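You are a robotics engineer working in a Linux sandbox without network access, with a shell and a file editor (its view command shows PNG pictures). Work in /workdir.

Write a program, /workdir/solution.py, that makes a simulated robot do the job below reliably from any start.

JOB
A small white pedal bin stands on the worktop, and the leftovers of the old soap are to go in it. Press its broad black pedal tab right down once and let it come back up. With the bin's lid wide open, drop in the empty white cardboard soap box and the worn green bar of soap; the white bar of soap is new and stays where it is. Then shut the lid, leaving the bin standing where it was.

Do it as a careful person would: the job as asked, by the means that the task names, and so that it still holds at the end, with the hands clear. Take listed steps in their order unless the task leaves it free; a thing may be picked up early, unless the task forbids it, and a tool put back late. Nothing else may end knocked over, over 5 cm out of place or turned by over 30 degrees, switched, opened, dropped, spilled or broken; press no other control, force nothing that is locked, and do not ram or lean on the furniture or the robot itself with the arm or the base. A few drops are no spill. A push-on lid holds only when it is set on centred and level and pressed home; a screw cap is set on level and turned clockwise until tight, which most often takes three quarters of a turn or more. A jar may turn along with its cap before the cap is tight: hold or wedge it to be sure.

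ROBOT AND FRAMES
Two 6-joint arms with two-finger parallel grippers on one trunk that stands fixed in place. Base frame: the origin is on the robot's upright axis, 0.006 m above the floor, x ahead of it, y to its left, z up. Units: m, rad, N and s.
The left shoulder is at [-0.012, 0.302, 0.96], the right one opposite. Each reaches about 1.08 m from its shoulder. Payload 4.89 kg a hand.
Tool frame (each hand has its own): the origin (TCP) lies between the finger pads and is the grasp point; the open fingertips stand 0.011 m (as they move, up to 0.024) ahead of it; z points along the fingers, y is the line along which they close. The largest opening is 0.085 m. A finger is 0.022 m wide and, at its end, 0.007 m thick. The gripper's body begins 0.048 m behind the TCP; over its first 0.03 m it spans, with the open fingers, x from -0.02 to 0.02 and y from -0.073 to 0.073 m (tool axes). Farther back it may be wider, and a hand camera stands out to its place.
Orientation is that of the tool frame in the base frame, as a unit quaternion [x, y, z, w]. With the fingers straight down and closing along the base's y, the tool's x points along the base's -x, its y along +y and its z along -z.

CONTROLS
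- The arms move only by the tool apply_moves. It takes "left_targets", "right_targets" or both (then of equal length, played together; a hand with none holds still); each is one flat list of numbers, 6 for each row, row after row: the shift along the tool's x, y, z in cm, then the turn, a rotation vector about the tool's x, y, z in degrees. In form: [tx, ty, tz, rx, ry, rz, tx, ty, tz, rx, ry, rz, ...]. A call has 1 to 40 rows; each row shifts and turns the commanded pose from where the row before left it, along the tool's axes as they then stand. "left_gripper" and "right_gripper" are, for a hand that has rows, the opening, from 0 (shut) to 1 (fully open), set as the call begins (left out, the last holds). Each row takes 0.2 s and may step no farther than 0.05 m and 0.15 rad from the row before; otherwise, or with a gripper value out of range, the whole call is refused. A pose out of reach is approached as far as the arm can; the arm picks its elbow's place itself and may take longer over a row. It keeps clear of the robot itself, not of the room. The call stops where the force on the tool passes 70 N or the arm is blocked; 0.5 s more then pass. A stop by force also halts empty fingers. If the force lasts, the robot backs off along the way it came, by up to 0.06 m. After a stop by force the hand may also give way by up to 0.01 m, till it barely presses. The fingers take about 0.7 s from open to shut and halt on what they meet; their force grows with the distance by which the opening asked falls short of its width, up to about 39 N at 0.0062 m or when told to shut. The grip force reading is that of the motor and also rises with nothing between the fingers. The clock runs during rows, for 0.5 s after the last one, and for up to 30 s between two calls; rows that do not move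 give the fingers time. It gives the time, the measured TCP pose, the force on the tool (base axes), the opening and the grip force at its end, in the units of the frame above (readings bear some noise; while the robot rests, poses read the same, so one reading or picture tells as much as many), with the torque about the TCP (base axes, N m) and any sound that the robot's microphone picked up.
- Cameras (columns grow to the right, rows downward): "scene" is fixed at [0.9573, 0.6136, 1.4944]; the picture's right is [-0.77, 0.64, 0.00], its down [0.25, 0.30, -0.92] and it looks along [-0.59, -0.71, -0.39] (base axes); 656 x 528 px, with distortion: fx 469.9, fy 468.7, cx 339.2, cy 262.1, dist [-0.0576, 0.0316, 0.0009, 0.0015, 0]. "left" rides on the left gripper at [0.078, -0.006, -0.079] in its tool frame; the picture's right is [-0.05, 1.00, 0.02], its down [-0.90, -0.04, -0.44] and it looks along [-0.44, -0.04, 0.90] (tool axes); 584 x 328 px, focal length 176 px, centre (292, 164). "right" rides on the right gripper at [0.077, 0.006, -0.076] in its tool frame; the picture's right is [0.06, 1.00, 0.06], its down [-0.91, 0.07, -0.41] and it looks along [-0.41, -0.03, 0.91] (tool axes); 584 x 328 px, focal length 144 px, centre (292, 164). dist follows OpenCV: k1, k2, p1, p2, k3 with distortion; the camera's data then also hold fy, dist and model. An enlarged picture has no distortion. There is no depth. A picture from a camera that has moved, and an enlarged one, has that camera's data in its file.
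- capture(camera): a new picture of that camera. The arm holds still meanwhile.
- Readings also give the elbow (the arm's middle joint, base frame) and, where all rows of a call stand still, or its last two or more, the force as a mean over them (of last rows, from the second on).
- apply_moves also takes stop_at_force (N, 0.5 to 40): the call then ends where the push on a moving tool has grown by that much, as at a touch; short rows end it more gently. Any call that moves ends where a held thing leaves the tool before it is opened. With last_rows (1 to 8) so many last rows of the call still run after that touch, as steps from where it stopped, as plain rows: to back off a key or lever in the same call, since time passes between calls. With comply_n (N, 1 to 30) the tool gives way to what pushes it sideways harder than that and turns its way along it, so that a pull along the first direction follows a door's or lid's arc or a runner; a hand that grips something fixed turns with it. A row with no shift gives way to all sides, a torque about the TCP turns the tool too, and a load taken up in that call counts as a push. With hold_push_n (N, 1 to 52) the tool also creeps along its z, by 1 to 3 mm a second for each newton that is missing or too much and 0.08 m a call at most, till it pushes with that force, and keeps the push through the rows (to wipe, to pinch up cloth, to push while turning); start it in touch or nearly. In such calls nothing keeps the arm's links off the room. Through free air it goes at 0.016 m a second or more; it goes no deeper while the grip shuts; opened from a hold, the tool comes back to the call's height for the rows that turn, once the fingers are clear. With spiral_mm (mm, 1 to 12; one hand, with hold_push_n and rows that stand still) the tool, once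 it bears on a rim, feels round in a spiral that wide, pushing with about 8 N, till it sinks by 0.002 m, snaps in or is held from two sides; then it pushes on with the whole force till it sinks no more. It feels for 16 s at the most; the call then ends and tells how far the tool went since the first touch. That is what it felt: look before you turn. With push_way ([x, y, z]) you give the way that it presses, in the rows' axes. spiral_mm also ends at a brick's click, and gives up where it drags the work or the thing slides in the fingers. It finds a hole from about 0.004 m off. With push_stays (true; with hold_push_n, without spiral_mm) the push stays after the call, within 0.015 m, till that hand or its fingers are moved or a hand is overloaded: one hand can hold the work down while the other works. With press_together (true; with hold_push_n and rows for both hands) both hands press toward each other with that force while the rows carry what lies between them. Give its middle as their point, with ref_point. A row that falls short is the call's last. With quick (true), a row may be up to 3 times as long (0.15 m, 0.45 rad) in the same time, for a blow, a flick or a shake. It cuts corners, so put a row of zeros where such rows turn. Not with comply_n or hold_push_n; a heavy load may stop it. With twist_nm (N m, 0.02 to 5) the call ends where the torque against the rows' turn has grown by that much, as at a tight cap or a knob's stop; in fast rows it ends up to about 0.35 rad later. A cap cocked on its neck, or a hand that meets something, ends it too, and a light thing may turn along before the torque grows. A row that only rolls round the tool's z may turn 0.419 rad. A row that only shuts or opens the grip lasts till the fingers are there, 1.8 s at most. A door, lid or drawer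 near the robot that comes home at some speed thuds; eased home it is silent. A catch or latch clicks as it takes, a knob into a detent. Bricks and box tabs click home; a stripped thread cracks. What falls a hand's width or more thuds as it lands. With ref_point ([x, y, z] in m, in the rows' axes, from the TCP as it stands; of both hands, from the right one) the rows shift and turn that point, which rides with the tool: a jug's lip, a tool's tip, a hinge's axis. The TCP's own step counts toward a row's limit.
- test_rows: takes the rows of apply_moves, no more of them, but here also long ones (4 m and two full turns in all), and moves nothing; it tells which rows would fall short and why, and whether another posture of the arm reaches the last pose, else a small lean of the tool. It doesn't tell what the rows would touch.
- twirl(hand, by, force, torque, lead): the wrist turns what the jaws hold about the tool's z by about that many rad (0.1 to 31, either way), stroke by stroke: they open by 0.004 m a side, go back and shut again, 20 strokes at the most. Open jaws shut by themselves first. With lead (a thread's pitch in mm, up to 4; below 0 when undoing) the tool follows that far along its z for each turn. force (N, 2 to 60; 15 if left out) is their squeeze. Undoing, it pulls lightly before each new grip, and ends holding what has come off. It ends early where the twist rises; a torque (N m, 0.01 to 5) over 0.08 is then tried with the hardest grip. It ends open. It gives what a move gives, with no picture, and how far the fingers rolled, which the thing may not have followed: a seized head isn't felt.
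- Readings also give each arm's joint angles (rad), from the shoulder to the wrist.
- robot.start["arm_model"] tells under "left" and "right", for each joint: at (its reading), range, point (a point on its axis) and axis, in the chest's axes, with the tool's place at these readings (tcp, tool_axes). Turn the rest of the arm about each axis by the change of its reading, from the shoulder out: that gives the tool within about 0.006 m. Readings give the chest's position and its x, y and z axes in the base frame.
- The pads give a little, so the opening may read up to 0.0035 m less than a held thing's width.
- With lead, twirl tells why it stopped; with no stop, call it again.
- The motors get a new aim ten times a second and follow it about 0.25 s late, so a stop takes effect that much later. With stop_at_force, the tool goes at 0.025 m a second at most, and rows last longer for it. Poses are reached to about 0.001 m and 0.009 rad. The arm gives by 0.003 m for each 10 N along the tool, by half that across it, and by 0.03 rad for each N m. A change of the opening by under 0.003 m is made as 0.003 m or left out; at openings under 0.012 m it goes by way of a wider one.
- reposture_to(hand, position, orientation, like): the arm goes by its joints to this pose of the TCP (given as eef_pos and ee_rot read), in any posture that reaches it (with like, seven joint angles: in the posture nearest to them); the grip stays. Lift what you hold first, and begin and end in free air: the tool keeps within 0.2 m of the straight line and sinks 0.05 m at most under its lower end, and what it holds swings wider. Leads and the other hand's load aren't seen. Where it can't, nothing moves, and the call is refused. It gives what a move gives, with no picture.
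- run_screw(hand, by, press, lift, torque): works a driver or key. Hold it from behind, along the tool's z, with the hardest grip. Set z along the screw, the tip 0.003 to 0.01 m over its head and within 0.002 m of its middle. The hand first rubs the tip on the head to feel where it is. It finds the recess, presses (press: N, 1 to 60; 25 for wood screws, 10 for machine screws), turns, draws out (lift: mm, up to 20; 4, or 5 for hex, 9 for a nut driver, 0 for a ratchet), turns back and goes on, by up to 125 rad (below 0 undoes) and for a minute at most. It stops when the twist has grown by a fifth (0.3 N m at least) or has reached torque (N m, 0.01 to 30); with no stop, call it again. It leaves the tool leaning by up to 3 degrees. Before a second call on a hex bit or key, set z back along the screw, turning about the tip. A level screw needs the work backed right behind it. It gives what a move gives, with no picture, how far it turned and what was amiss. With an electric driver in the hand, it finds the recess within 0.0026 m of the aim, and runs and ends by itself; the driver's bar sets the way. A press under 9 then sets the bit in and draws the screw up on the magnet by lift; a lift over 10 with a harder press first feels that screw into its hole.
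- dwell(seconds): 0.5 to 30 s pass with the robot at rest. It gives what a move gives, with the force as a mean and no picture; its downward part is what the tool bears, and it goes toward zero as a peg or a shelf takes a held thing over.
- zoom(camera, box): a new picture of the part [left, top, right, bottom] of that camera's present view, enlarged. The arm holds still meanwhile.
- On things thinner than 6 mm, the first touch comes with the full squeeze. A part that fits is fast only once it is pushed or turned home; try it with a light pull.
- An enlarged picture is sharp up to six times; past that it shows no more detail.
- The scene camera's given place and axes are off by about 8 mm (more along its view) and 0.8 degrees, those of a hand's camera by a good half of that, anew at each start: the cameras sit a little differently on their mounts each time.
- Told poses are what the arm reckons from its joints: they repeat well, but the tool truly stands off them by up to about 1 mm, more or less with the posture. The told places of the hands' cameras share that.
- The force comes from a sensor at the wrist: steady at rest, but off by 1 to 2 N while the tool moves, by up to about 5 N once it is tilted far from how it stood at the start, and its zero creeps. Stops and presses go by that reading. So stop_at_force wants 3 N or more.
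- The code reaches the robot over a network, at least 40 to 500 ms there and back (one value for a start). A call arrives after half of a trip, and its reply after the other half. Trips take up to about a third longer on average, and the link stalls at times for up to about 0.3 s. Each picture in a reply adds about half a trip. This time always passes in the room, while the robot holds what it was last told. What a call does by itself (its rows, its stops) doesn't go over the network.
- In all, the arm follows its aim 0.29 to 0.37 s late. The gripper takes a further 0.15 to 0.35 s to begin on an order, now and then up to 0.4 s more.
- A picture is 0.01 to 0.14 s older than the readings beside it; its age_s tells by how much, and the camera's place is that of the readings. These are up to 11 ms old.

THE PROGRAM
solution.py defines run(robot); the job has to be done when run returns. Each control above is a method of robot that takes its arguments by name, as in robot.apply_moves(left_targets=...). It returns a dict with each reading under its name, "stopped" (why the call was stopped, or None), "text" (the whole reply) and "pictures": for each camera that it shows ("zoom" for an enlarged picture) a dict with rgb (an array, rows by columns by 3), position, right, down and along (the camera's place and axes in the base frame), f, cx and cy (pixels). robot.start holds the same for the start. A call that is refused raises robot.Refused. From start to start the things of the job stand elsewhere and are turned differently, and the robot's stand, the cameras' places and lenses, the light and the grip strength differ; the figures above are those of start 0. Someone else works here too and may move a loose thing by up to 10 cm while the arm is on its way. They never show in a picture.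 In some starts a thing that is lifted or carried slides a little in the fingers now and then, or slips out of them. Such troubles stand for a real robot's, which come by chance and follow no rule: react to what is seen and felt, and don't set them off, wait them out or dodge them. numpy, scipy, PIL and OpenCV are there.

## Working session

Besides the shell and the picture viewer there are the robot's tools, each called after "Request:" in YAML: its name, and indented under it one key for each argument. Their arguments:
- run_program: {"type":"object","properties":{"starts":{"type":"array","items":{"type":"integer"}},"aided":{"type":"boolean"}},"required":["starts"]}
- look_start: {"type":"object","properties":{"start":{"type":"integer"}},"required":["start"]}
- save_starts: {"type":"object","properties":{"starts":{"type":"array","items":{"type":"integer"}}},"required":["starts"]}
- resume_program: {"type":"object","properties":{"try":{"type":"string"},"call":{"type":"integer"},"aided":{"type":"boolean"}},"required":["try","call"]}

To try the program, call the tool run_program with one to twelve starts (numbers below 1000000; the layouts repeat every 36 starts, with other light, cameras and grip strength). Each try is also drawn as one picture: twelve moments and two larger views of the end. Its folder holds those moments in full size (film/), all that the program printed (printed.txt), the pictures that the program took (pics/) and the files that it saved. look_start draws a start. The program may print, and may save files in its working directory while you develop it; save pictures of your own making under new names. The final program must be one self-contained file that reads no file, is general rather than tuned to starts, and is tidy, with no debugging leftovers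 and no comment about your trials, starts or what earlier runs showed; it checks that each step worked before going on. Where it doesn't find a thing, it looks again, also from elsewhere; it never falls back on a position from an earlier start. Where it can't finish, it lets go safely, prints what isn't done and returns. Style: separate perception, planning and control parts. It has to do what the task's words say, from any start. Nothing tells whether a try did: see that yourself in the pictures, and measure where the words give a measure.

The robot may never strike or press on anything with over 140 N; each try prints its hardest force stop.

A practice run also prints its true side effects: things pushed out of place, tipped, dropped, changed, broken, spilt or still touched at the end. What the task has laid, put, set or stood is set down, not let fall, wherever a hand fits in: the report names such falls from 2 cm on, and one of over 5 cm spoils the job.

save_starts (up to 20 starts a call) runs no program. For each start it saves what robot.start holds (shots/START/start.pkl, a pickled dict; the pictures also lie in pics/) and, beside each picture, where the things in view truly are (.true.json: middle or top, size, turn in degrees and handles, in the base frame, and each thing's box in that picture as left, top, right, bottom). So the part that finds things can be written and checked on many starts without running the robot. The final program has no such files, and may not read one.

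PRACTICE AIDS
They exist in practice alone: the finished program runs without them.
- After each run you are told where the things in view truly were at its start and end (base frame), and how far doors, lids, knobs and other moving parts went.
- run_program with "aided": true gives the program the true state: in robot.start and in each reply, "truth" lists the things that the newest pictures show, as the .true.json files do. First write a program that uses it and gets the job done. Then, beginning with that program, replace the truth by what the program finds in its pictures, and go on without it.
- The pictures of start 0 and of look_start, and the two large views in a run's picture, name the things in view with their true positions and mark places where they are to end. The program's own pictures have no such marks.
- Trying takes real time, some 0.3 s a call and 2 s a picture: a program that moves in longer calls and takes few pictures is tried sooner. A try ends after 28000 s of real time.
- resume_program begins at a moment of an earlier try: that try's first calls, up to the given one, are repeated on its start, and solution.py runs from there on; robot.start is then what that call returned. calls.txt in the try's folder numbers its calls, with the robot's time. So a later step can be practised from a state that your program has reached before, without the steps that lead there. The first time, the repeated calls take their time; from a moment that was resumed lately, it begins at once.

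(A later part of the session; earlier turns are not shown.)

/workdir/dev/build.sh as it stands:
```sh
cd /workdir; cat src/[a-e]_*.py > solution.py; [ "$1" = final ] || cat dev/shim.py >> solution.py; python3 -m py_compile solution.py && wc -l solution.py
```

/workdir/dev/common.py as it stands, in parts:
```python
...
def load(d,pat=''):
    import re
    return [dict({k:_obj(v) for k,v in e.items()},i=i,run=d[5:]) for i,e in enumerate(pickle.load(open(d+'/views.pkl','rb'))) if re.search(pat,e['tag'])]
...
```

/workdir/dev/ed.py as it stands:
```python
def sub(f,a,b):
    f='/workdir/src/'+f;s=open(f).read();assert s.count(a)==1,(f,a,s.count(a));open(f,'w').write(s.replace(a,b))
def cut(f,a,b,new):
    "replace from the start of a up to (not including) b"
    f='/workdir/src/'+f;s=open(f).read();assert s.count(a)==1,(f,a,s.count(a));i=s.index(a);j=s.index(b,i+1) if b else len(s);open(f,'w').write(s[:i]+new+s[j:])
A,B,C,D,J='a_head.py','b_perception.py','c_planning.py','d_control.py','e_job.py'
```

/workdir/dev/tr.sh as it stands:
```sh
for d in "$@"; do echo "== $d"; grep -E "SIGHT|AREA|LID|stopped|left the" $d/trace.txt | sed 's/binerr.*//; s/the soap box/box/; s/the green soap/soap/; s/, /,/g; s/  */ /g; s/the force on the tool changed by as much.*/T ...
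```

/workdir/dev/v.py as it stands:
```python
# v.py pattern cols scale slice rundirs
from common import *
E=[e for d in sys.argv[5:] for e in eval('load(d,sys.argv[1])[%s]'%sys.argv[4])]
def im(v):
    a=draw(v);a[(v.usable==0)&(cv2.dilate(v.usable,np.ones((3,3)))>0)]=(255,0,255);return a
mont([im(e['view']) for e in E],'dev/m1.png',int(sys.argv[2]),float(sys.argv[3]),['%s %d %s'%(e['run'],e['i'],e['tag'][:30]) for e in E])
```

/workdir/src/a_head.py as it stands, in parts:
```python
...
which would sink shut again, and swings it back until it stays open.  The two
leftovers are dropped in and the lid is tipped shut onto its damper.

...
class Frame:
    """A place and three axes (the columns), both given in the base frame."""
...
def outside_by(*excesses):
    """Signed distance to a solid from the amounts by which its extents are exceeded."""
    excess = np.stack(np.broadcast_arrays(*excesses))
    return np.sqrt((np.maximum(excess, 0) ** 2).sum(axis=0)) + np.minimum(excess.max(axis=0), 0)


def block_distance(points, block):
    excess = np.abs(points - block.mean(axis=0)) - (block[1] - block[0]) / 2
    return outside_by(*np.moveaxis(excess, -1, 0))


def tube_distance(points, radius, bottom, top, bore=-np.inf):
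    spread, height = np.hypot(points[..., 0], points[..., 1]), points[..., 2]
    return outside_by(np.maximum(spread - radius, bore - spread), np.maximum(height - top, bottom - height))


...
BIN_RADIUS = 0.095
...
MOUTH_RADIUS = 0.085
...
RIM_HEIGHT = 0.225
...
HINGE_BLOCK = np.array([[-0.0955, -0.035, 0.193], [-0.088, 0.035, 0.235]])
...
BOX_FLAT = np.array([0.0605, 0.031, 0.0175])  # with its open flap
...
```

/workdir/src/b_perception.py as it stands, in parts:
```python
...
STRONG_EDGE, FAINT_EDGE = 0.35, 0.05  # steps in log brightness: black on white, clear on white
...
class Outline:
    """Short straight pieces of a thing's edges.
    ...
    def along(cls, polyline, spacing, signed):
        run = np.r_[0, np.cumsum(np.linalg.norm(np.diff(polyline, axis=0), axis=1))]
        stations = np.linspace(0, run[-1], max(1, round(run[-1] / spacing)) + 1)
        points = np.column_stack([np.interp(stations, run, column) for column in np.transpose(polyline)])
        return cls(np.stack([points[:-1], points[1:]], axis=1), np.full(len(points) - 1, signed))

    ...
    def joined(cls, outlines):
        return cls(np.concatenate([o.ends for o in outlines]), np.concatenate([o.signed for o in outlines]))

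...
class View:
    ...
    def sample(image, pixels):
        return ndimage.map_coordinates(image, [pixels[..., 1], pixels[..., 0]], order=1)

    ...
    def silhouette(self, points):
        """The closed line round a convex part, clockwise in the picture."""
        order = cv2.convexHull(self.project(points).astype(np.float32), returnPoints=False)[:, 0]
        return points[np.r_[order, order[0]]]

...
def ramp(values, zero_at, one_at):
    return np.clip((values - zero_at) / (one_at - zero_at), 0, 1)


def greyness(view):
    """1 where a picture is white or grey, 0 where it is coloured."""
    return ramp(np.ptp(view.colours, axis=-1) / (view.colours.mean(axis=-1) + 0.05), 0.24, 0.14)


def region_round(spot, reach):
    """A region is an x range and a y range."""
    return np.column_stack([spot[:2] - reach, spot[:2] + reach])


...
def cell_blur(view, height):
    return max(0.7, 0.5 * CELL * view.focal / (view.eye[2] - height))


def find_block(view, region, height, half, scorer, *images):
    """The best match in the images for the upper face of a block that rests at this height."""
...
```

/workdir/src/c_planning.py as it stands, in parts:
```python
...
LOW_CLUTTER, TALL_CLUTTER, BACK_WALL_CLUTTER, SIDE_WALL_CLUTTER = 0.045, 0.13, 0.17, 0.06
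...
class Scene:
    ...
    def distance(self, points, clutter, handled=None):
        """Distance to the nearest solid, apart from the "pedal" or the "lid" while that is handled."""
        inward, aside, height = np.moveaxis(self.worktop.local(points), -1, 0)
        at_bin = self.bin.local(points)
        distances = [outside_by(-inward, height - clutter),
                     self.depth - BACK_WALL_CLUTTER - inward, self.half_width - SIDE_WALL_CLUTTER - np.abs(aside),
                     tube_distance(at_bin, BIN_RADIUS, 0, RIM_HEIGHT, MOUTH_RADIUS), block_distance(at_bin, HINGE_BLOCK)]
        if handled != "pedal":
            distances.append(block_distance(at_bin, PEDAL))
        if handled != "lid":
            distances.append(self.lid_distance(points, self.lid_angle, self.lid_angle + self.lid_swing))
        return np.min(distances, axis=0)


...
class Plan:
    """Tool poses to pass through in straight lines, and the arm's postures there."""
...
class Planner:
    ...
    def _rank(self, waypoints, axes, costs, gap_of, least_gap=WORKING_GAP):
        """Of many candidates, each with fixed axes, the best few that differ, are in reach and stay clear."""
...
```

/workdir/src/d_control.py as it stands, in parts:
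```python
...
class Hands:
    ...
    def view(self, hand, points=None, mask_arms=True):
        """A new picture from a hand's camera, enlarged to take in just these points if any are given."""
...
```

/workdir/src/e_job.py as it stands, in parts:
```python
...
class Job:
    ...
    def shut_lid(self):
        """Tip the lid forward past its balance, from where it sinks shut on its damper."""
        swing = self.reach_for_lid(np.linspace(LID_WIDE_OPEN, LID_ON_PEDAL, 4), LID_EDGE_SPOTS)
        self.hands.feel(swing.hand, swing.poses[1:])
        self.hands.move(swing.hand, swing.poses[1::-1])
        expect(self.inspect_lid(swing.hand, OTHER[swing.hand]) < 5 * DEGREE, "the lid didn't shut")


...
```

```bash
cd /workdir; for d in runs/013* runs/014* runs/02[01]*; do echo -n "${d:5}: "; grep -E "thud|click" $d/trace.txt | awk '{printf "%s %s; ", $3,$NF}'; echo; done; tail -8 runs/021_start77/trace.txt | cut -c1-150
```

```text
013_start11: move<shift<press_to_stop click; set_opening<release<drop_in thud; 
013_start12: move<shift<press_to_stop click; set_opening<release<drop_in thud; move<shut_lid thud; 
013_start16: move<shift<press_to_stop click; set_opening<release<drop_in thud; move<shut_lid thud; 
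013_start8: move<shift<press_to_stop click; set_opening<release<drop_in thud; set_opening<release<drop_in thud; move<shut_lid thud; 
013_start9: move<shift<press_to_stop click; set_opening<release<drop_in thud; 
014_start15: move<shift<press_to_stop click; set_opening<release<drop_in thud; set_opening<release<drop_in thud; 
014_start17: move<shift<press_to_stop click; set_opening<release<drop_in thud; set_opening<release<drop_in thud; move<shut_lid thud; 
014_start18: move<shift<press_to_stop click; travel<go_to<drop_in thud; set_opening<release<drop_in thud; set_opening<release<drop_in thud; move<shut_lid thud; 
014_start19: move<shift<press_to_stop click; set_opening<release<drop_in thud; move<shut_lid thud; 
014_start38: move<press_to_stop<open_by_pedal click; set_opening<release<drop_in thud; set_opening<release<drop_in thud; move<shut_lid thud; 
014_start9: move<shift<press_to_stop click; set_opening<release<drop_in thud; set_opening<release<drop_in thud; 
020_start44: move<shift<press_to_stop click; set_opening<release<drop_in thud; move<shut_lid thud; 
020_start73: move<press_to_stop<open_by_pedal click; move<shut_lid thud; 
020_start76: move<shift<press_to_stop click; 
021_start76: move<shift<press_to_stop click; set_opening<release<drop_in thud; set_opening<release<drop_in thud; move<shut_lid thud; 
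021_start77: move<shift<press_to_stop click; move<shut_lid thud; 
021_start79: move<shift<press_to_stop click; set_opening<release<drop_in thud; move<shut_lid thud; 
021_start80: move<shift<press_to_stop click; travel<go_to<take_up thud; set_opening<release<drop_in thud; set_opening<release<drop_in thud; 
212.1 r travel<go_to<take_up 5 [0.6445, -0.0199, 1.2785] F [0.8, 0.4, 0.0] w 0.0749 0.1  
214.9 r travel<go_to<take_up 10 [0.6075, -0.3112, 1.4292] F [0.8, 0.5, 0.2] w 0.0749 0.1  
221.0 r set_opening<reach_for_lid<shut_lid 6 [0.6071, -0.3111, 1.4293] F [0.7, 0.6, -0.1] w 0.0 32.1  
223.4 r travel<go_to<reach_for_lid 8 [0.7743, -0.1241, 1.3108] F [0.3, -0.3, 0.3] w 0.0 31.5  
232.2 r move<feel<shut_lid 37 [0.6967, -0.004, 1.2731] F [1.4, 0.0, 0.2] w 0.0 31.6  
234.7 r move<shut_lid 8 [0.7754, -0.1237, 1.3104] F [1.4, 0.7, 0.3] w 0.0 32.2  thud
241.3 r travel<go_to<take_up 10 [0.4461, -0.1649, 1.3488] F [1.4, 0.2, -0.6] w 0.0 31.9  
   LID -1.0 true -0.0 pedal -0.0 binerr [3.1 2.2 0.9]
```

```bash
cd /workdir; bash dev/build.sh final; awk 'length>120{print FILENAME":"FNR": "$0}' src/*.py; python3 - <<'E'
import ast,re,collections
s=open('solution.py').read();t=ast.parse(s)
names=set()
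for n in ast.walk(t):
    if isinstance(n,(ast.FunctionDef,ast.ClassDef)):names.add(n.name)
    if isinstance(n,ast.Name) and isinstance(n.ctx,ast.Store):names.add(n.id)
    if isinstance(n,ast.alias):names.add(n.asname or n.name)
c=collections.Counter(re.findall(r'\w+',s));print([n for n in names if c[n]<2])
E
python3 -m pyflakes solution.py 2>&1 | head; grep -n "#" solution.py | grep -v "====\|----" | cut -c1-170
```

```text
1706 solution.py
src/b_perception.py:246:         total += (np.tanh(8 * slope) * ndimage.minimum_filter1d(view.sample(view.usable, pixels), 15, axis=0)).mean(axis=1)
src/b_perception.py:462:     shade = 3 * (cv2.GaussianBlur(view.brightness, (0, 0), 6 * cell_blur(view, floor[2])) - view.brightness) / STRONG_EDGE
src/b_perception.py:463:     return find_block(view, region_round(floor, 0.05), floor[2], BOX_FLAT, rectangle_scores, shade, view.usable).score > 0.48
src/b_perception.py:504:     return Outline.joined([Outline.along(view.silhouette(points), 0.018, False) for points in (rim, np.vstack([rim, foot]))])
src/b_perception.py:511:     watery = greyness(view) * ramp(np.abs(blue / (red + 0.01) - 1.09), 0.08, 0.04) * ramp(blue, 0.2, 0.4) * ramp(blue, 1.1, 0.8)
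src/c_planning.py:188:                      tube_distance(at_bin, BIN_RADIUS, 0, RIM_HEIGHT, MOUTH_RADIUS), block_distance(at_bin, HINGE_BLOCK)]
src/c_planning.py:282:             plans.append(Plan(self, [Frame(origin, axes[best]) for origin in origins[best]], postures[best], costs[best]))
src/c_planning.py:403:             plans += opened._rank([held + lift, held + lift / 2, held], axes, costs + 20 * abs(along), opened.working_gap)
[]
python3.13: No module named pyflakes
22:# Geometry
143:# Shapes (m).  A block is its lowest and its highest corner.
146:# The bin, from the middle of its foot, with x toward the pedal.
158:# Its lid, in the same coordinates while it is shut.
165:# Half the length, width and height of the leftovers; the fingers close across the width.
166:BOX_FLAT = np.array([0.0605, 0.031, 0.0175])  # with its open flap
172:# The water jug, which may stand close to the soap.
189:# Perception
192:STRONG_EDGE, FAINT_EDGE = 0.35, 0.05  # steps in log brightness: black on white, clear on white
193:TINT_EDGE = 0.02  # step in the log of red over blue: the cool white of card on the warm white worktop
195:SURE_SCORE = 0.75  # which no look-alike reaches
234:    half: np.ndarray = None  # of a loose thing: half its length, width and height as it lies
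402:PAD_EDGES = np.array([  # of the open finger on the tool's +y side, y counted from the pad's face
572:CELL = 0.002  # of a picture that is redrawn on a level plane
573:HIDDEN_EDGE = 0.45  # what an edge counts where it can't be seen
640:        narrow = None  # it is only a strip of the broad face, marked off by a shadow
643:                    replace(on_end, score=0.87 * on_end.score)])  # dark patches are common
716:    squeeze: float  # by which the opening asked falls short of its width
726:# Planning
729:# The right arm; the left one is its mirror image at the same joint angles.
738:PAD_SPHERES, UPPER_ARM_SPHERES, ARM_SPHERES = 16, 6, 21  # the first and the last of an arm's spheres
740:                  [[-0.12, -0.08, 1.45], [0.09, 0.08, 1.58]]])  # the beam, the mast and the head
745:# Room left for the things that aren't located one by one.
748:ROBOT_GAP = 0.02  # left on top of these between the robot's own parts
787:    load: np.ndarray  # spheres in the tool frame
882:    worktop: Frame  # the middle of its front edge, x toward the wall
887:    lid_swing: float = 0.0  # by which the lid is about to rise
888:    jugs: tuple = ()  # wherever one seems to stand
1117:        most = min(np.degrees((half[2] - 0.009) / half[1]), 15)  # sideways, so that the higher finger keeps a hold
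1160:# The lid is taken over just under where the pedal holds it, and then pushed ever farther until it stays.
1161:# After each push the finger waits at the catching angle, should the lid sink back.
1198:# Control
1201:# How far a hand goes in one row of 0.2 s; it turns by up to TURN_PER_METRE times that.
1253:        joints = np.delete(self.readings[f"{hand}_joint angles"], 2)  # the third reading is no joint
1320:# The job
1323:SURVEY_PLACES = ((0.48, 0.33, 1.34), (0.58, 0.24, 1.38), (0.40, 0.20, 1.36))  # of the left hand
1325:TUMBLE_REACH = 0.33  # how far a thing may bounce from under the hand
```

```bash
cd /workdir/dev; python3 - <<'E'
from ed import *
sub(B,'''        total += (np.tanh(8 * slope) * ndimage.minimum_filter1d(view.sample(view.usable, pixels), 15, axis=0)).mean(axis=1)
''','''        usable = ndimage.minimum_filter1d(view.sample(view.usable, pixels), 15, axis=0)
        total += (np.tanh(8 * slope) * usable).mean(axis=1)
''')
sub(B,'''    shade = 3 * (cv2.GaussianBlur(view.brightness, (0, 0), 6 * cell_blur(view, floor[2])) - view.brightness) / STRONG_EDGE
    return find_block(view, region_round(floor, 0.05), floor[2], BOX_FLAT, rectangle_scores, shade, view.usable).score > 0.48
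''','''    surround = cv2.GaussianBlur(view.brightness, (0, 0), 6 * cell_blur(view, floor[2]))
    shade = 3 * (surround - view.brightness) / STRONG_EDGE
    found = find_block(view, region_round(floor, 0.05), floor[2], BOX_FLAT, rectangle_scores, shade, view.usable)
    return found.score > 0.48
''')
sub(B,'''    return Outline.joined([Outline.along(view.silhouette(points), 0.018, False) for points in (rim, np.vstack([rim, foot]))])
''','''    lines = view.silhouette(rim), view.silhouette(np.vstack([rim, foot]))
    return Outline.joined([Outline.along(line, 0.018, False) for line in lines])
''')
sub(B,'''    watery = greyness(view) * ramp(np.abs(blue / (red + 0.01) - 1.09), 0.08, 0.04) * ramp(blue, 0.2, 0.4) * ramp(blue, 1.1, 0.8)
''','''    bluish = ramp(np.abs(blue / (red + 0.01) - 1.09), 0.08, 0.04)
    watery = greyness(view) * bluish * ramp(blue, 0.2, 0.4) * ramp(blue, 1.1, 0.8)
''')
sub(C,'''        distances = [outside_by(-inward, height - clutter),
                     self.depth - BACK_WALL_CLUTTER - inward, self.half_width - SIDE_WALL_CLUTTER - np.abs(aside),
                     tube_distance(at_bin, BIN_RADIUS, 0, RIM_HEIGHT, MOUTH_RADIUS), block_distance(at_bin, HINGE_BLOCK)]
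''','''        distances = [outside_by(-inward, height - clutter),
                     self.depth - BACK_WALL_CLUTTER - inward,
                     self.half_width - SIDE_WALL_CLUTTER - np.abs(aside),
                     tube_distance(at_bin, BIN_RADIUS, 0, RIM_HEIGHT, MOUTH_RADIUS),
                     block_distance(at_bin, HINGE_BLOCK)]
''')
sub(C,'''            plans.append(Plan(self, [Frame(origin, axes[best]) for origin in origins[best]], postures[best], costs[best]))
''','''            poses = [Frame(origin, axes[best]) for origin in origins[best]]
            plans.append(Plan(self, poses, postures[best], costs[best]))
''')
sub(C,'''            plans += opened._rank([held + lift, held + lift / 2, held], axes, costs + 20 * abs(along), opened.working_gap)
''','''            waypoints = [held + lift, held + lift / 2, held]
            plans += opened._rank(waypoints, axes, costs + 20 * abs(along), opened.working_gap)
''')
sub(A,"leftovers are dropped in and the lid is tipped shut onto its damper.","leftovers are dropped in and the lid is tipped forward, so that it falls shut.")
sub(J,"from where it sinks shut on its damper.","from where it falls shut by its own weight.")
E
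cd ..; bash dev/build.sh; awk 'length>120' src/*.py
```

```text
1781 solution.py
```

Request:
run_program:
  starts: [79,80,74,85,86,82,75,78]
  aided: true

```text
start 79: the program ran to its end; ended at 245 s after 90 calls; force stops 0; side effects: none; picture: runs/026_start79/film.png
truly, at the start (base frame, m): pedal middle [0.464, -0.04, 0.874], turned to -0.0 degrees (shut 0.0, open 6.0); pedal bin lid middle [0.443, -0.157, 1.078], turned to -0.0 degrees (shut 0.0, open 94.0); empty soap box middle [0.498, 0.086, 0.858], turned 102.0 degrees; pedal bin middle [0.443, -0.158, 0.947], turned 170.0 degrees; bar of soap middle [0.462, -0.418, 0.846], turned 49.0 degrees
truly, at the end (base frame, m): pedal middle [0.464, -0.04, 0.874], turned to -0.0 degrees (shut 0.0, open 6.0); pedal bin lid middle [0.443, -0.157, 1.078], turned to -0.0 degrees (shut 0.0, open 94.0); empty soap box middle [0.464, -0.173, 0.882], turned 65.0 degrees; pedal bin middle [0.443, -0.158, 0.947], turned 170.0 degrees; bar of soap middle [0.477, -0.192, 0.904], turned 14.0 degrees
truly, parts that move: pedal turns from 0 (shut) to 6 (open) degrees: -0 at the start, -0 to 6.5 on the way, -0 at the end; pedal bin lid turns from 0 (shut) to 94 (open) degrees: -0 at the start, -0 to 94 on the way, -0 at the end; left wash counter cupboard door turns from 0 (shut) to 94 (open) degrees: 0 at the start, 0 to 0 on the way, 0 at the end; top right wash counter drawer slides from 0 (shut) to 605 (open) mm: 0 at the start, 0 to 0 on the way, 0 at the end; second right wash counter drawer slides from 0 (shut) to 605 (open) mm: -0 at the start, -0 to -0 on the way, -0 at the end; right wash counter cupboard door turns from 0 (shut) to 94 (open) degrees: 0 at the start, 0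 to 0 on the way, 0 at the end
The soap box and the green soap are in the bin, and its lid is shut.
cpu 33 pics 24

start 80: the program ran to its end; ended at 233 s after 90 calls; force stops 0; side effects: none; picture: runs/026_start80/film.png
truly, at the start (base frame, m): pedal middle [0.586, -0.182, 0.878], turned to -0.0 degrees (shut 0.0, open 6.0); pedal bin lid middle [0.566, -0.066, 1.082], turned to -0.0 degrees (shut 0.0, open 94.0); empty soap box middle [0.542, 0.296, 0.863], turned 80.0 degrees; pedal bin middle [0.566, -0.064, 0.952], turned 10.0 degrees; bar of soap middle [0.516, -0.303, 0.85], turned -94.0 degrees
truly, at the end (base frame, m): pedal middle [0.587, -0.182, 0.878], turned to -0.0 degrees (shut 0.0, open 6.0); pedal bin lid middle [0.567, -0.065, 1.082], turned to -0.0 degrees (shut 0.0, open 94.0); empty soap box middle [0.581, -0.091, 0.887], turned 29.0 degrees; pedal bin middle [0.566, -0.064, 0.952], turned 10.0 degrees; bar of soap middle [0.559, -0.021, 0.874], turned -44.0 degrees
truly, parts that move: pedal turns from 0 (shut) to 6 (open) degrees: -0 at the start, -0 to 6.5 on the way, -0 at the end; pedal bin lid turns from 0 (shut) to 94 (open) degrees: -0 at the start, -0 to 94 on the way, -0 at the end; top left wash counter drawer slides from 0 (shut) to 605 (open) mm: 0 at the start, 0 to 0 on the way, 0 at the end; second left wash counter drawer slides from 0 (shut) to 605 (open) mm: 0 at the start, 0 to 0 on the way, 0 at the end; conditioner bottle flip lid turns from 0 (shut) to 150 (open) degrees: -0 at the start, -0 to -0 on the way, -0 at the end; left wall cabinet door turns from 0 (shut) to 108 (open) degrees: 0 at the start, 0 to 0 on the way, 0 at the end; top right wash counter drawer slides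 from 0 (shut) to 605 (open) mm: 0 at the start, 0 to 0 on the way, 0 at the end; right wash counter cupboard door turns from 0 (shut) to 94 (open) degrees: 0 at the start, 0 to 0 on the way, 0 at the end
The soap box and the green soap are in the bin, and its lid is shut.
cpu 37 pics 24

start 74: the program ran to its end; ended at 259 s after 104 calls; force stops 0; side effects: none; picture: runs/026_start74/film.png
truly, at the start (base frame, m): pedal middle [0.507, -0.055, 0.87], turned to -0.0 degrees (shut 0.0, open 6.0); pedal bin lid middle [0.581, 0.037, 1.074], turned to -0.0 degrees (shut 0.0, open 94.0); empty soap box middle [0.515, 0.265, 0.854], turned -141.0 degrees; pedal bin middle [0.582, 0.038, 0.943], turned -39.0 degrees; bar of soap middle [0.593, -0.446, 0.842], turned -14.0 degrees
truly, at the end (base frame, m): pedal middle [0.507, -0.055, 0.87], turned to -0.0 degrees (shut 0.0, open 6.0); pedal bin lid middle [0.581, 0.037, 1.074], turned to -0.0 degrees (shut 0.0, open 94.0); empty soap box middle [0.581, 0.04, 0.878], turned -132.0 degrees; pedal bin middle [0.582, 0.038, 0.943], turned -39.0 degrees; bar of soap middle [0.584, 0.051, 0.9], turned -4.0 degrees
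truly, parts that move: pedal turns from 0 (shut) to 6 (open) degrees: -0 at the start, -0 to 6.5 on the way, -0 at the end; pedal bin lid turns from 0 (shut) to 94 (open) degrees: -0 at the start, -0 to 94 on the way, -0 at the end; right wash counter cupboard door turns from 0 (shut) to 94 (open) degrees: 0 at the start, 0 to 0 on the way, 0 at the end; top left wash counter drawer slides from 0 (shut) to 605 (open) mm: 0 at the start, 0 to 0 on the way, 0 at the end; left wash counter cupboard door turns from 0 (shut) to 94 (open) degrees: 0 at the start, 0 to 0 on the way, 0 at the end; second left wash counter drawer slides from 0 (shut) to 605 (open) mm: 0 at the start, 0 to 0 on the way, 0 at the end; top right wash counter drawer slides from 0 (shut) to 605 (open) mm: 0 at the start, 0 to 0 on the way, 0 at the end; second right wash counter drawer slides from 0 (shut) to 605 (open) mm: -0 at the start, -0 to -0 on the way, -0 at the end
Trying again, as the green soap didn't land in the bin.
The soap box and the green soap are in the bin, and its lid is shut.
cpu 31 pics 28

start 85: the program ran to its end; ended at 253 s after 96 calls; force stops 0; side effects: none; picture: runs/026_start85/film.png
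truly, at the start (base frame, m): pedal middle [0.784, 0.001, 0.875], turned to -0.0 degrees (shut 0.0, open 6.0); pedal bin lid middle [0.673, 0.045, 1.079], turned to -0.0 degrees (shut 0.0, open 94.0); empty soap box middle [0.467, 0.133, 0.859], turned 90.0 degrees; pedal bin middle [0.672, 0.046, 0.948], turned 68.0 degrees; bar of soap middle [0.421, -0.126, 0.847], turned 36.0 degrees
truly, at the end (base frame, m): pedal middle [0.784, 0.001, 0.875], turned to -0.0 degrees (shut 0.0, open 6.0); pedal bin lid middle [0.673, 0.045, 1.079], turned to -0.0 degrees (shut 0.0, open 94.0); empty soap box middle [0.674, 0.066, 0.883], turned 90.0 degrees; pedal bin middle [0.672, 0.046, 0.948], turned 68.0 degrees; bar of soap middle [0.664, 0.083, 0.908], turned 73.0 degrees; left wall cabinet door middle [0.944, 0.132, 1.655], turned to 0.0 degrees (shut 0.0, open 108.0); right wall cabinet door middle [0.949, -0.217, 1.655], turned to 0.0 degrees (shut 0.0, open 108.0)
truly, parts that move: pedal turns from 0 (shut) to 6 (open) degrees: -0 at the start, -0 to 6.5 on the way, -0 at the end; pedal bin lid turns from 0 (shut) to 94 (open) degrees: -0 at the start, -0 to 94 on the way, -0 at the end; soap pump slides from 0 (shut) to 13 (open) mm: -0 at the start, -0 to -0 on the way, -0 at the end; left wash counter cupboard door turns from 0 (shut) to 94 (open) degrees: 0 at the start, 0 to 0 on the way, 0 at the end; top left wash counter drawer slides from 0 (shut) to 605 (open) mm: 0 at the start, 0 to 0 on the way, 0 at the end; right wall cabinet door turns from 0 (shut) to 108 (open) degrees: 0 at the start, 0 to 0 on the way, 0 at the end; left wall cabinet door turns from 0 (shut) to 108 (open) degrees: 0 at the start, 0 to 0 on the way, 0 at the end; right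 wash counter cupboard door turns from 0 (shut) to 94 (open) degrees: 0 at the start, 0 to 0 on the way, 0 at the end
Trying again, as the fingers didn't close on the soap box.
The soap box and the green soap are in the bin, and its lid is shut.
cpu 31 pics 27

start 86: the program ran to its end; ended at 246 s after 89 calls; force stops 0; side effects: none; picture: runs/026_start86/film.png
truly, at the start (base frame, m): pedal middle [0.755, 0.06, 0.881], turned to -0.0 degrees (shut 0.0, open 6.0); pedal bin lid middle [0.643, 0.02, 1.085], turned to -0.0 degrees (shut 0.0, open 94.0); empty soap box middle [0.481, 0.291, 0.866], turned -31.0 degrees; pedal bin middle [0.642, 0.02, 0.955], turned 110.0 degrees; bar of soap middle [0.481, -0.469, 0.853], turned -72.0 degrees
truly, at the end (base frame, m): pedal middle [0.755, 0.06, 0.881], turned to -0.0 degrees (shut 0.0, open 6.0); pedal bin lid middle [0.643, 0.02, 1.085], turned to -0.0 degrees (shut 0.0, open 94.0); empty soap box middle [0.623, -0.003, 0.89], turned -41.0 degrees; pedal bin middle [0.642, 0.02, 0.955], turned 110.0 degrees; bar of soap middle [0.678, 0.044, 0.877], turned -71.0 degrees
truly, parts that move: pedal turns from 0 (shut) to 6 (open) degrees: -0 at the start, -0 to 6.5 on the way, -0 at the end; pedal bin lid turns from 0 (shut) to 94 (open) degrees: -0 at the start, -0 to 91.2 on the way, -0 at the end; top left wash counter drawer slides from 0 (shut) to 605 (open) mm: 0 at the start, 0 to 0 on the way, 0 at the end; left wash counter cupboard door turns from 0 (shut) to 94 (open) degrees: 0 at the start, 0 to 0 on the way, 0 at the end; second left wash counter drawer slides from 0 (shut) to 605 (open) mm: 0 at the start, 0 to 0 on the way, 0 at the end; top right wash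 counter drawer slides from 0 (shut) to 605 (open) mm: 0 at the start, 0 to 0 on the way, 0 at the end; second right wash counter drawer slides from 0 (shut) to 605 (open) mm: -0 at the start, -0 to -0 on the way, -0 at the end; soap pump slides from 0 (shut) to 13 (open) mm: -0 at the start, -0 to -0 on the way, -0 at the end
The soap box and the green soap are in the bin, and its lid is shut.
cpu 28 pics 24

start 82: the program ran to its end; ended at 246 s after 92 calls; force stops 0; side effects: none; picture: runs/026_start82/film.png
truly, at the start (base frame, m): pedal middle [0.383, 0.031, 0.869], turned to -0.0 degrees (shut 0.0, open 6.0); pedal bin lid middle [0.502, 0.021, 1.073], turned to -0.0 degrees (shut 0.0, open 94.0); empty soap box middle [0.598, 0.319, 0.854], turned -107.0 degrees; pedal bin middle [0.503, 0.021, 0.943], turned -95.0 degrees; bar of soap middle [0.504, -0.365, 0.841], turned -30.0 degrees
truly, at the end (base frame, m): pedal middle [0.383, 0.031, 0.869], turned to -0.0 degrees (shut 0.0, open 6.0); pedal bin lid middle [0.502, 0.021, 1.073], turned to -0.0 degrees (shut 0.0, open 94.0); empty soap box middle [0.502, 0.033, 0.878], turned -87.0 degrees; pedal bin middle [0.503, 0.021, 0.943], turned -95.0 degrees; bar of soap middle [0.502, 0.072, 0.899], turned 16.0 degrees
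truly, parts that move: pedal turns from 0 (shut) to 6 (open) degrees: -0 at the start, -0 to 6.5 on the way, -0 at the end; pedal bin lid turns from 0 (shut) to 94 (open) degrees: -0 at the start, -0 to 92.4 on the way, -0 at the end; left wash counter cupboard door turns from 0 (shut) to 94 (open) degrees: 0 at the start, 0 to 0 on the way, 0 at the end; top left wash counter drawer slides from 0 (shut) to 605 (open) mm: 0 at the start, 0 to 0 on the way, 0 at the end; second left wash counter drawer slides from 0 (shut) to 605 (open) mm: 0 at the start, 0 to 0 on the way, 0 at the end; top right wash counter drawer slides from 0 (shut) to 605 (open) mm: 0 at the start, 0 to 0 on the way, 0 at the end; second right wash counter drawer slides from 0 (shut) to 605 (open) mm: -0 at the start, -0 to -0 on the way, -0 at the end; right wash counter cupboard door turns from 0 (shut) to 94 (open) degrees: 0 at the start, 0 to 0 on the way, 0 at the end
The soap box and the green soap are in the bin, and its lid is shut.
cpu 31 pics 24

start 75: the program ran to its end; ended at 233 s after 87 calls; force stops 0; side effects: none; picture: runs/026_start75/film.png
truly, at the start (base frame, m): pedal middle [0.653, -0.151, 0.883], turned to -0.0 degrees (shut 0.0, open 6.0); pedal bin lid middle [0.537, -0.127, 1.087], turned to -0.0 degrees (shut 0.0, open 94.0); empty soap box middle [0.526, 0.137, 0.868], turned -92.0 degrees; pedal bin middle [0.536, -0.127, 0.957], turned 78.0 degrees; bar of soap middle [0.422, -0.271, 0.855], turned 121.0 degrees
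truly, at the end (base frame, m): pedal middle [0.653, -0.151, 0.883], turned to -0.0 degrees (shut 0.0, open 6.0); pedal bin lid middle [0.537, -0.127, 1.087], turned to -0.0 degrees (shut 0.0, open 94.0); empty soap box middle [0.545, -0.144, 0.892], turned -110.0 degrees; pedal bin middle [0.536, -0.127, 0.957], turned 78.0 degrees; bar of soap middle [0.541, -0.129, 0.913], turned 128.0 degrees
truly, parts that move: pedal turns from 0 (shut) to 6 (open) degrees: -0 at the start, -0 to 6.5 on the way, -0 at the end; pedal bin lid turns from 0 (shut) to 94 (open) degrees: -0 at the start, -0 to 92.2 on the way, -0 at the end; soap pump slides from 0 (shut) to 13 (open) mm: -0 at the start, -0 to -0 on the way, -0 at the end; top left wash counter drawer slides from 0 (shut) to 605 (open) mm: 0 at the start, 0 to 0 on the way, 0 at the end; left wash counter cupboard door turns from 0 (shut) to 94 (open) degrees: 0 at the start, 0 to 0 on the way, 0 at the end; second left wash counter drawer slides from 0 (shut) to 605 (open) mm: 0 at the start, 0 to 0 on the way, 0 at the end; right wash counter cupboard door turns from 0 (shut) to 94 (open) degrees: 0 at the start, 0 to 0 on the way, 0 at the end
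The soap box and the green soap are in the bin, and its lid is shut.
cpu 30 pics 24

start 78: the program ran to its end; ended at 230 s after 88 calls; force stops 0; side effects: none; picture: runs/026_start78/film.png
truly, at the start (base frame, m): pedal middle [0.455, 0.173, 0.879], turned to -0.0 degrees (shut 0.0, open 6.0); pedal bin lid middle [0.481, 0.057, 1.083], turned to -0.0 degrees (shut 0.0, open 94.0); empty soap box middle [0.398, 0.394, 0.863], turned -6.0 degrees; pedal bin middle [0.482, 0.056, 0.952], turned -167.0 degrees; bar of soap middle [0.56, -0.127, 0.851], turned 85.0 degrees
truly, at the end (base frame, m): pedal middle [0.455, 0.173, 0.879], turned to -0.0 degrees (shut 0.0, open 6.0); pedal bin lid middle [0.481, 0.057, 1.083], turned to -0.0 degrees (shut 0.0, open 94.0); empty soap box middle [0.501, 0.058, 0.887], turned 8.0 degrees; pedal bin middle [0.482, 0.056, 0.952], turned -167.0 degrees
truly, parts that move: pedal turns from 0 (shut) to 6 (open) degrees: -0 at the start, -0 to 6.5 on the way, -0 at the end; pedal bin lid turns from 0 (shut) to 94 (open) degrees: -0 at the start, -0 to 94 on the way, -0 at the end; left wash counter cupboard door turns from 0 (shut) to 94 (open) degrees: 0 at the start, 0 to 0 on the way, 0 at the end; top left wash counter drawer slides from 0 (shut) to 605 (open) mm: 0 at the start, 0 to 0 on the way, 0 at the end; second left wash counter drawer slides from 0 (shut) to 605 (open) mm: 0 at the start, 0 to 0 on the way, 0 at the end; soap pump slides from 0 (shut) to 13 (open) mm: -0 at the start, -0 to -0 on the way, -0 at the end; right wash counter cupboard door turns from 0 (shut) to 94 (open) degrees: 0 at the start, 0 to 0 on the way, 0 at the end; right wall cabinet door turns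 from 0 (shut) to 108 (open) degrees: 0 at the start, 0 to 0 on the way, 0 at the end
The soap box and the green soap are in the bin, and its lid is shut.
cpu 31 pics 24
```

```bash
cd /workdir; grep -c MISS runs/026*/trace.txt | tr '\n' ' '; grep -h MISS runs/026*/trace.txt; bash dev/tr.sh runs/026_start78; OMP_NUM_THREADS=1 python3 dev/v.py seen_in_bin 2 0.8 0:2 runs/026_start78; python3 - <<'E'
import pickle
V=pickle.load(open('runs/026_start78/views.pkl','rb'))
for e in V[-6:]:print(e['tag'][:30],e['truth']['bar of soap']['centre'])
E
```

```text
runs/026_start74/trace.txt:0 runs/026_start75/trace.txt:0 runs/026_start78/trace.txt:0 runs/026_start79/trace.txt:0 runs/026_start80/trace.txt:0 runs/026_start82/trace.txt:0 runs/026_start85/trace.txt:0 runs/026_start86/trace.txt:0 == runs/026_start78
 LID 69.0 true 68.2 pedal 6.5 ; LID 92.5 true 94.0 pedal -0.0 ; SIGHT box ok ('0.95',[0.398,0.397,0.859],174,0.0175) true ([0.398,0.394,0.863],174.0,0)
 SIGHT box ok ('0.78',[0.401,0.395,0.859],174,0.0175) true ([0.398,0.394,0.863],174.0,0)
 LID 94.0 true 94.0 pedal -0.0 ; AREA True; SIGHT soap ok ('0.94',[0.562,-0.126,0.853],86,0.011) true ([0.56,-0.127,0.851],85.0,0)
 SIGHT soap ok ('0.94',[0.559,-0.123,0.853],84,0.011) true ([0.56,-0.127,0.851],85.0,0)
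 LID 91.0 true 94.0 pedal -0.0 ; AREA True; LID -0.5 true -0.0 pedal -0.0 ;
view_worktop<sight<hover_over [0.56, -0.127, 0.851]
lid_angle<lid_seen_below<drop_ [0.56, -0.15, 1.017]
fit<bin_has_moved<drop_in [0.488, 0.055, 1.132]
seen_in_bin<throw_away [0.509, 0.051, 0.909]
fit<bin_has_moved<reach_for_li [0.509, 0.051, 0.909]
lid_angle<inspect_lid<shut_lid [0.509, 0.051, 0.909]
```

View /workdir/dev/m1.png

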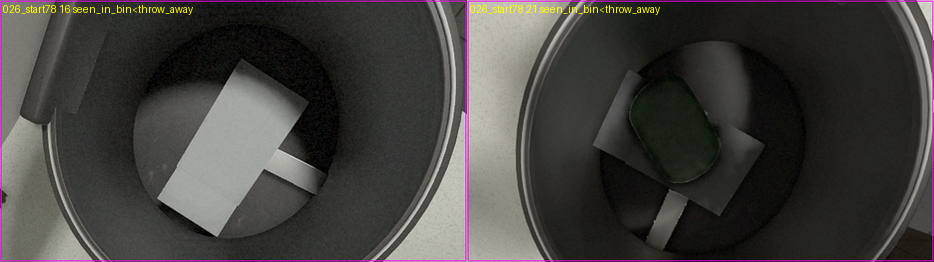

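```bash
cd /workdir; bash dev/build.sh final; grep -n -i -E "truth|pickle|open\(|DEV" solution.py | head; tail -16 solution.py; md5sum solution.py
```

```text
1715 solution.py


def run(robot):
    job = Job(robot)
    steps = [("find the bin", job.survey, 1),
             ("press the pedal and open the lid wide", job.open_lid, 4),
             ("drop the soap box in", functools.partial(job.throw_away, BOX), 6),
             ("drop the green soap in", functools.partial(job.throw_away, SOAP), 6),
             ("shut the lid", job.shut_lid, 3)]
    for index, (_, step, tries) in enumerate(steps):
        try:
            persist(step, tries)
        except (Setback, robot.Refused) as trouble:
            print(f"Stopping, as {trouble}. Not done: {', '.join(name for name, *_ in steps[index:])}.")
            return
    print("The soap box and the green soap are in the bin, and its lid is shut.")
560a3a52bed156488c03915a39ea0027  solution.py
```

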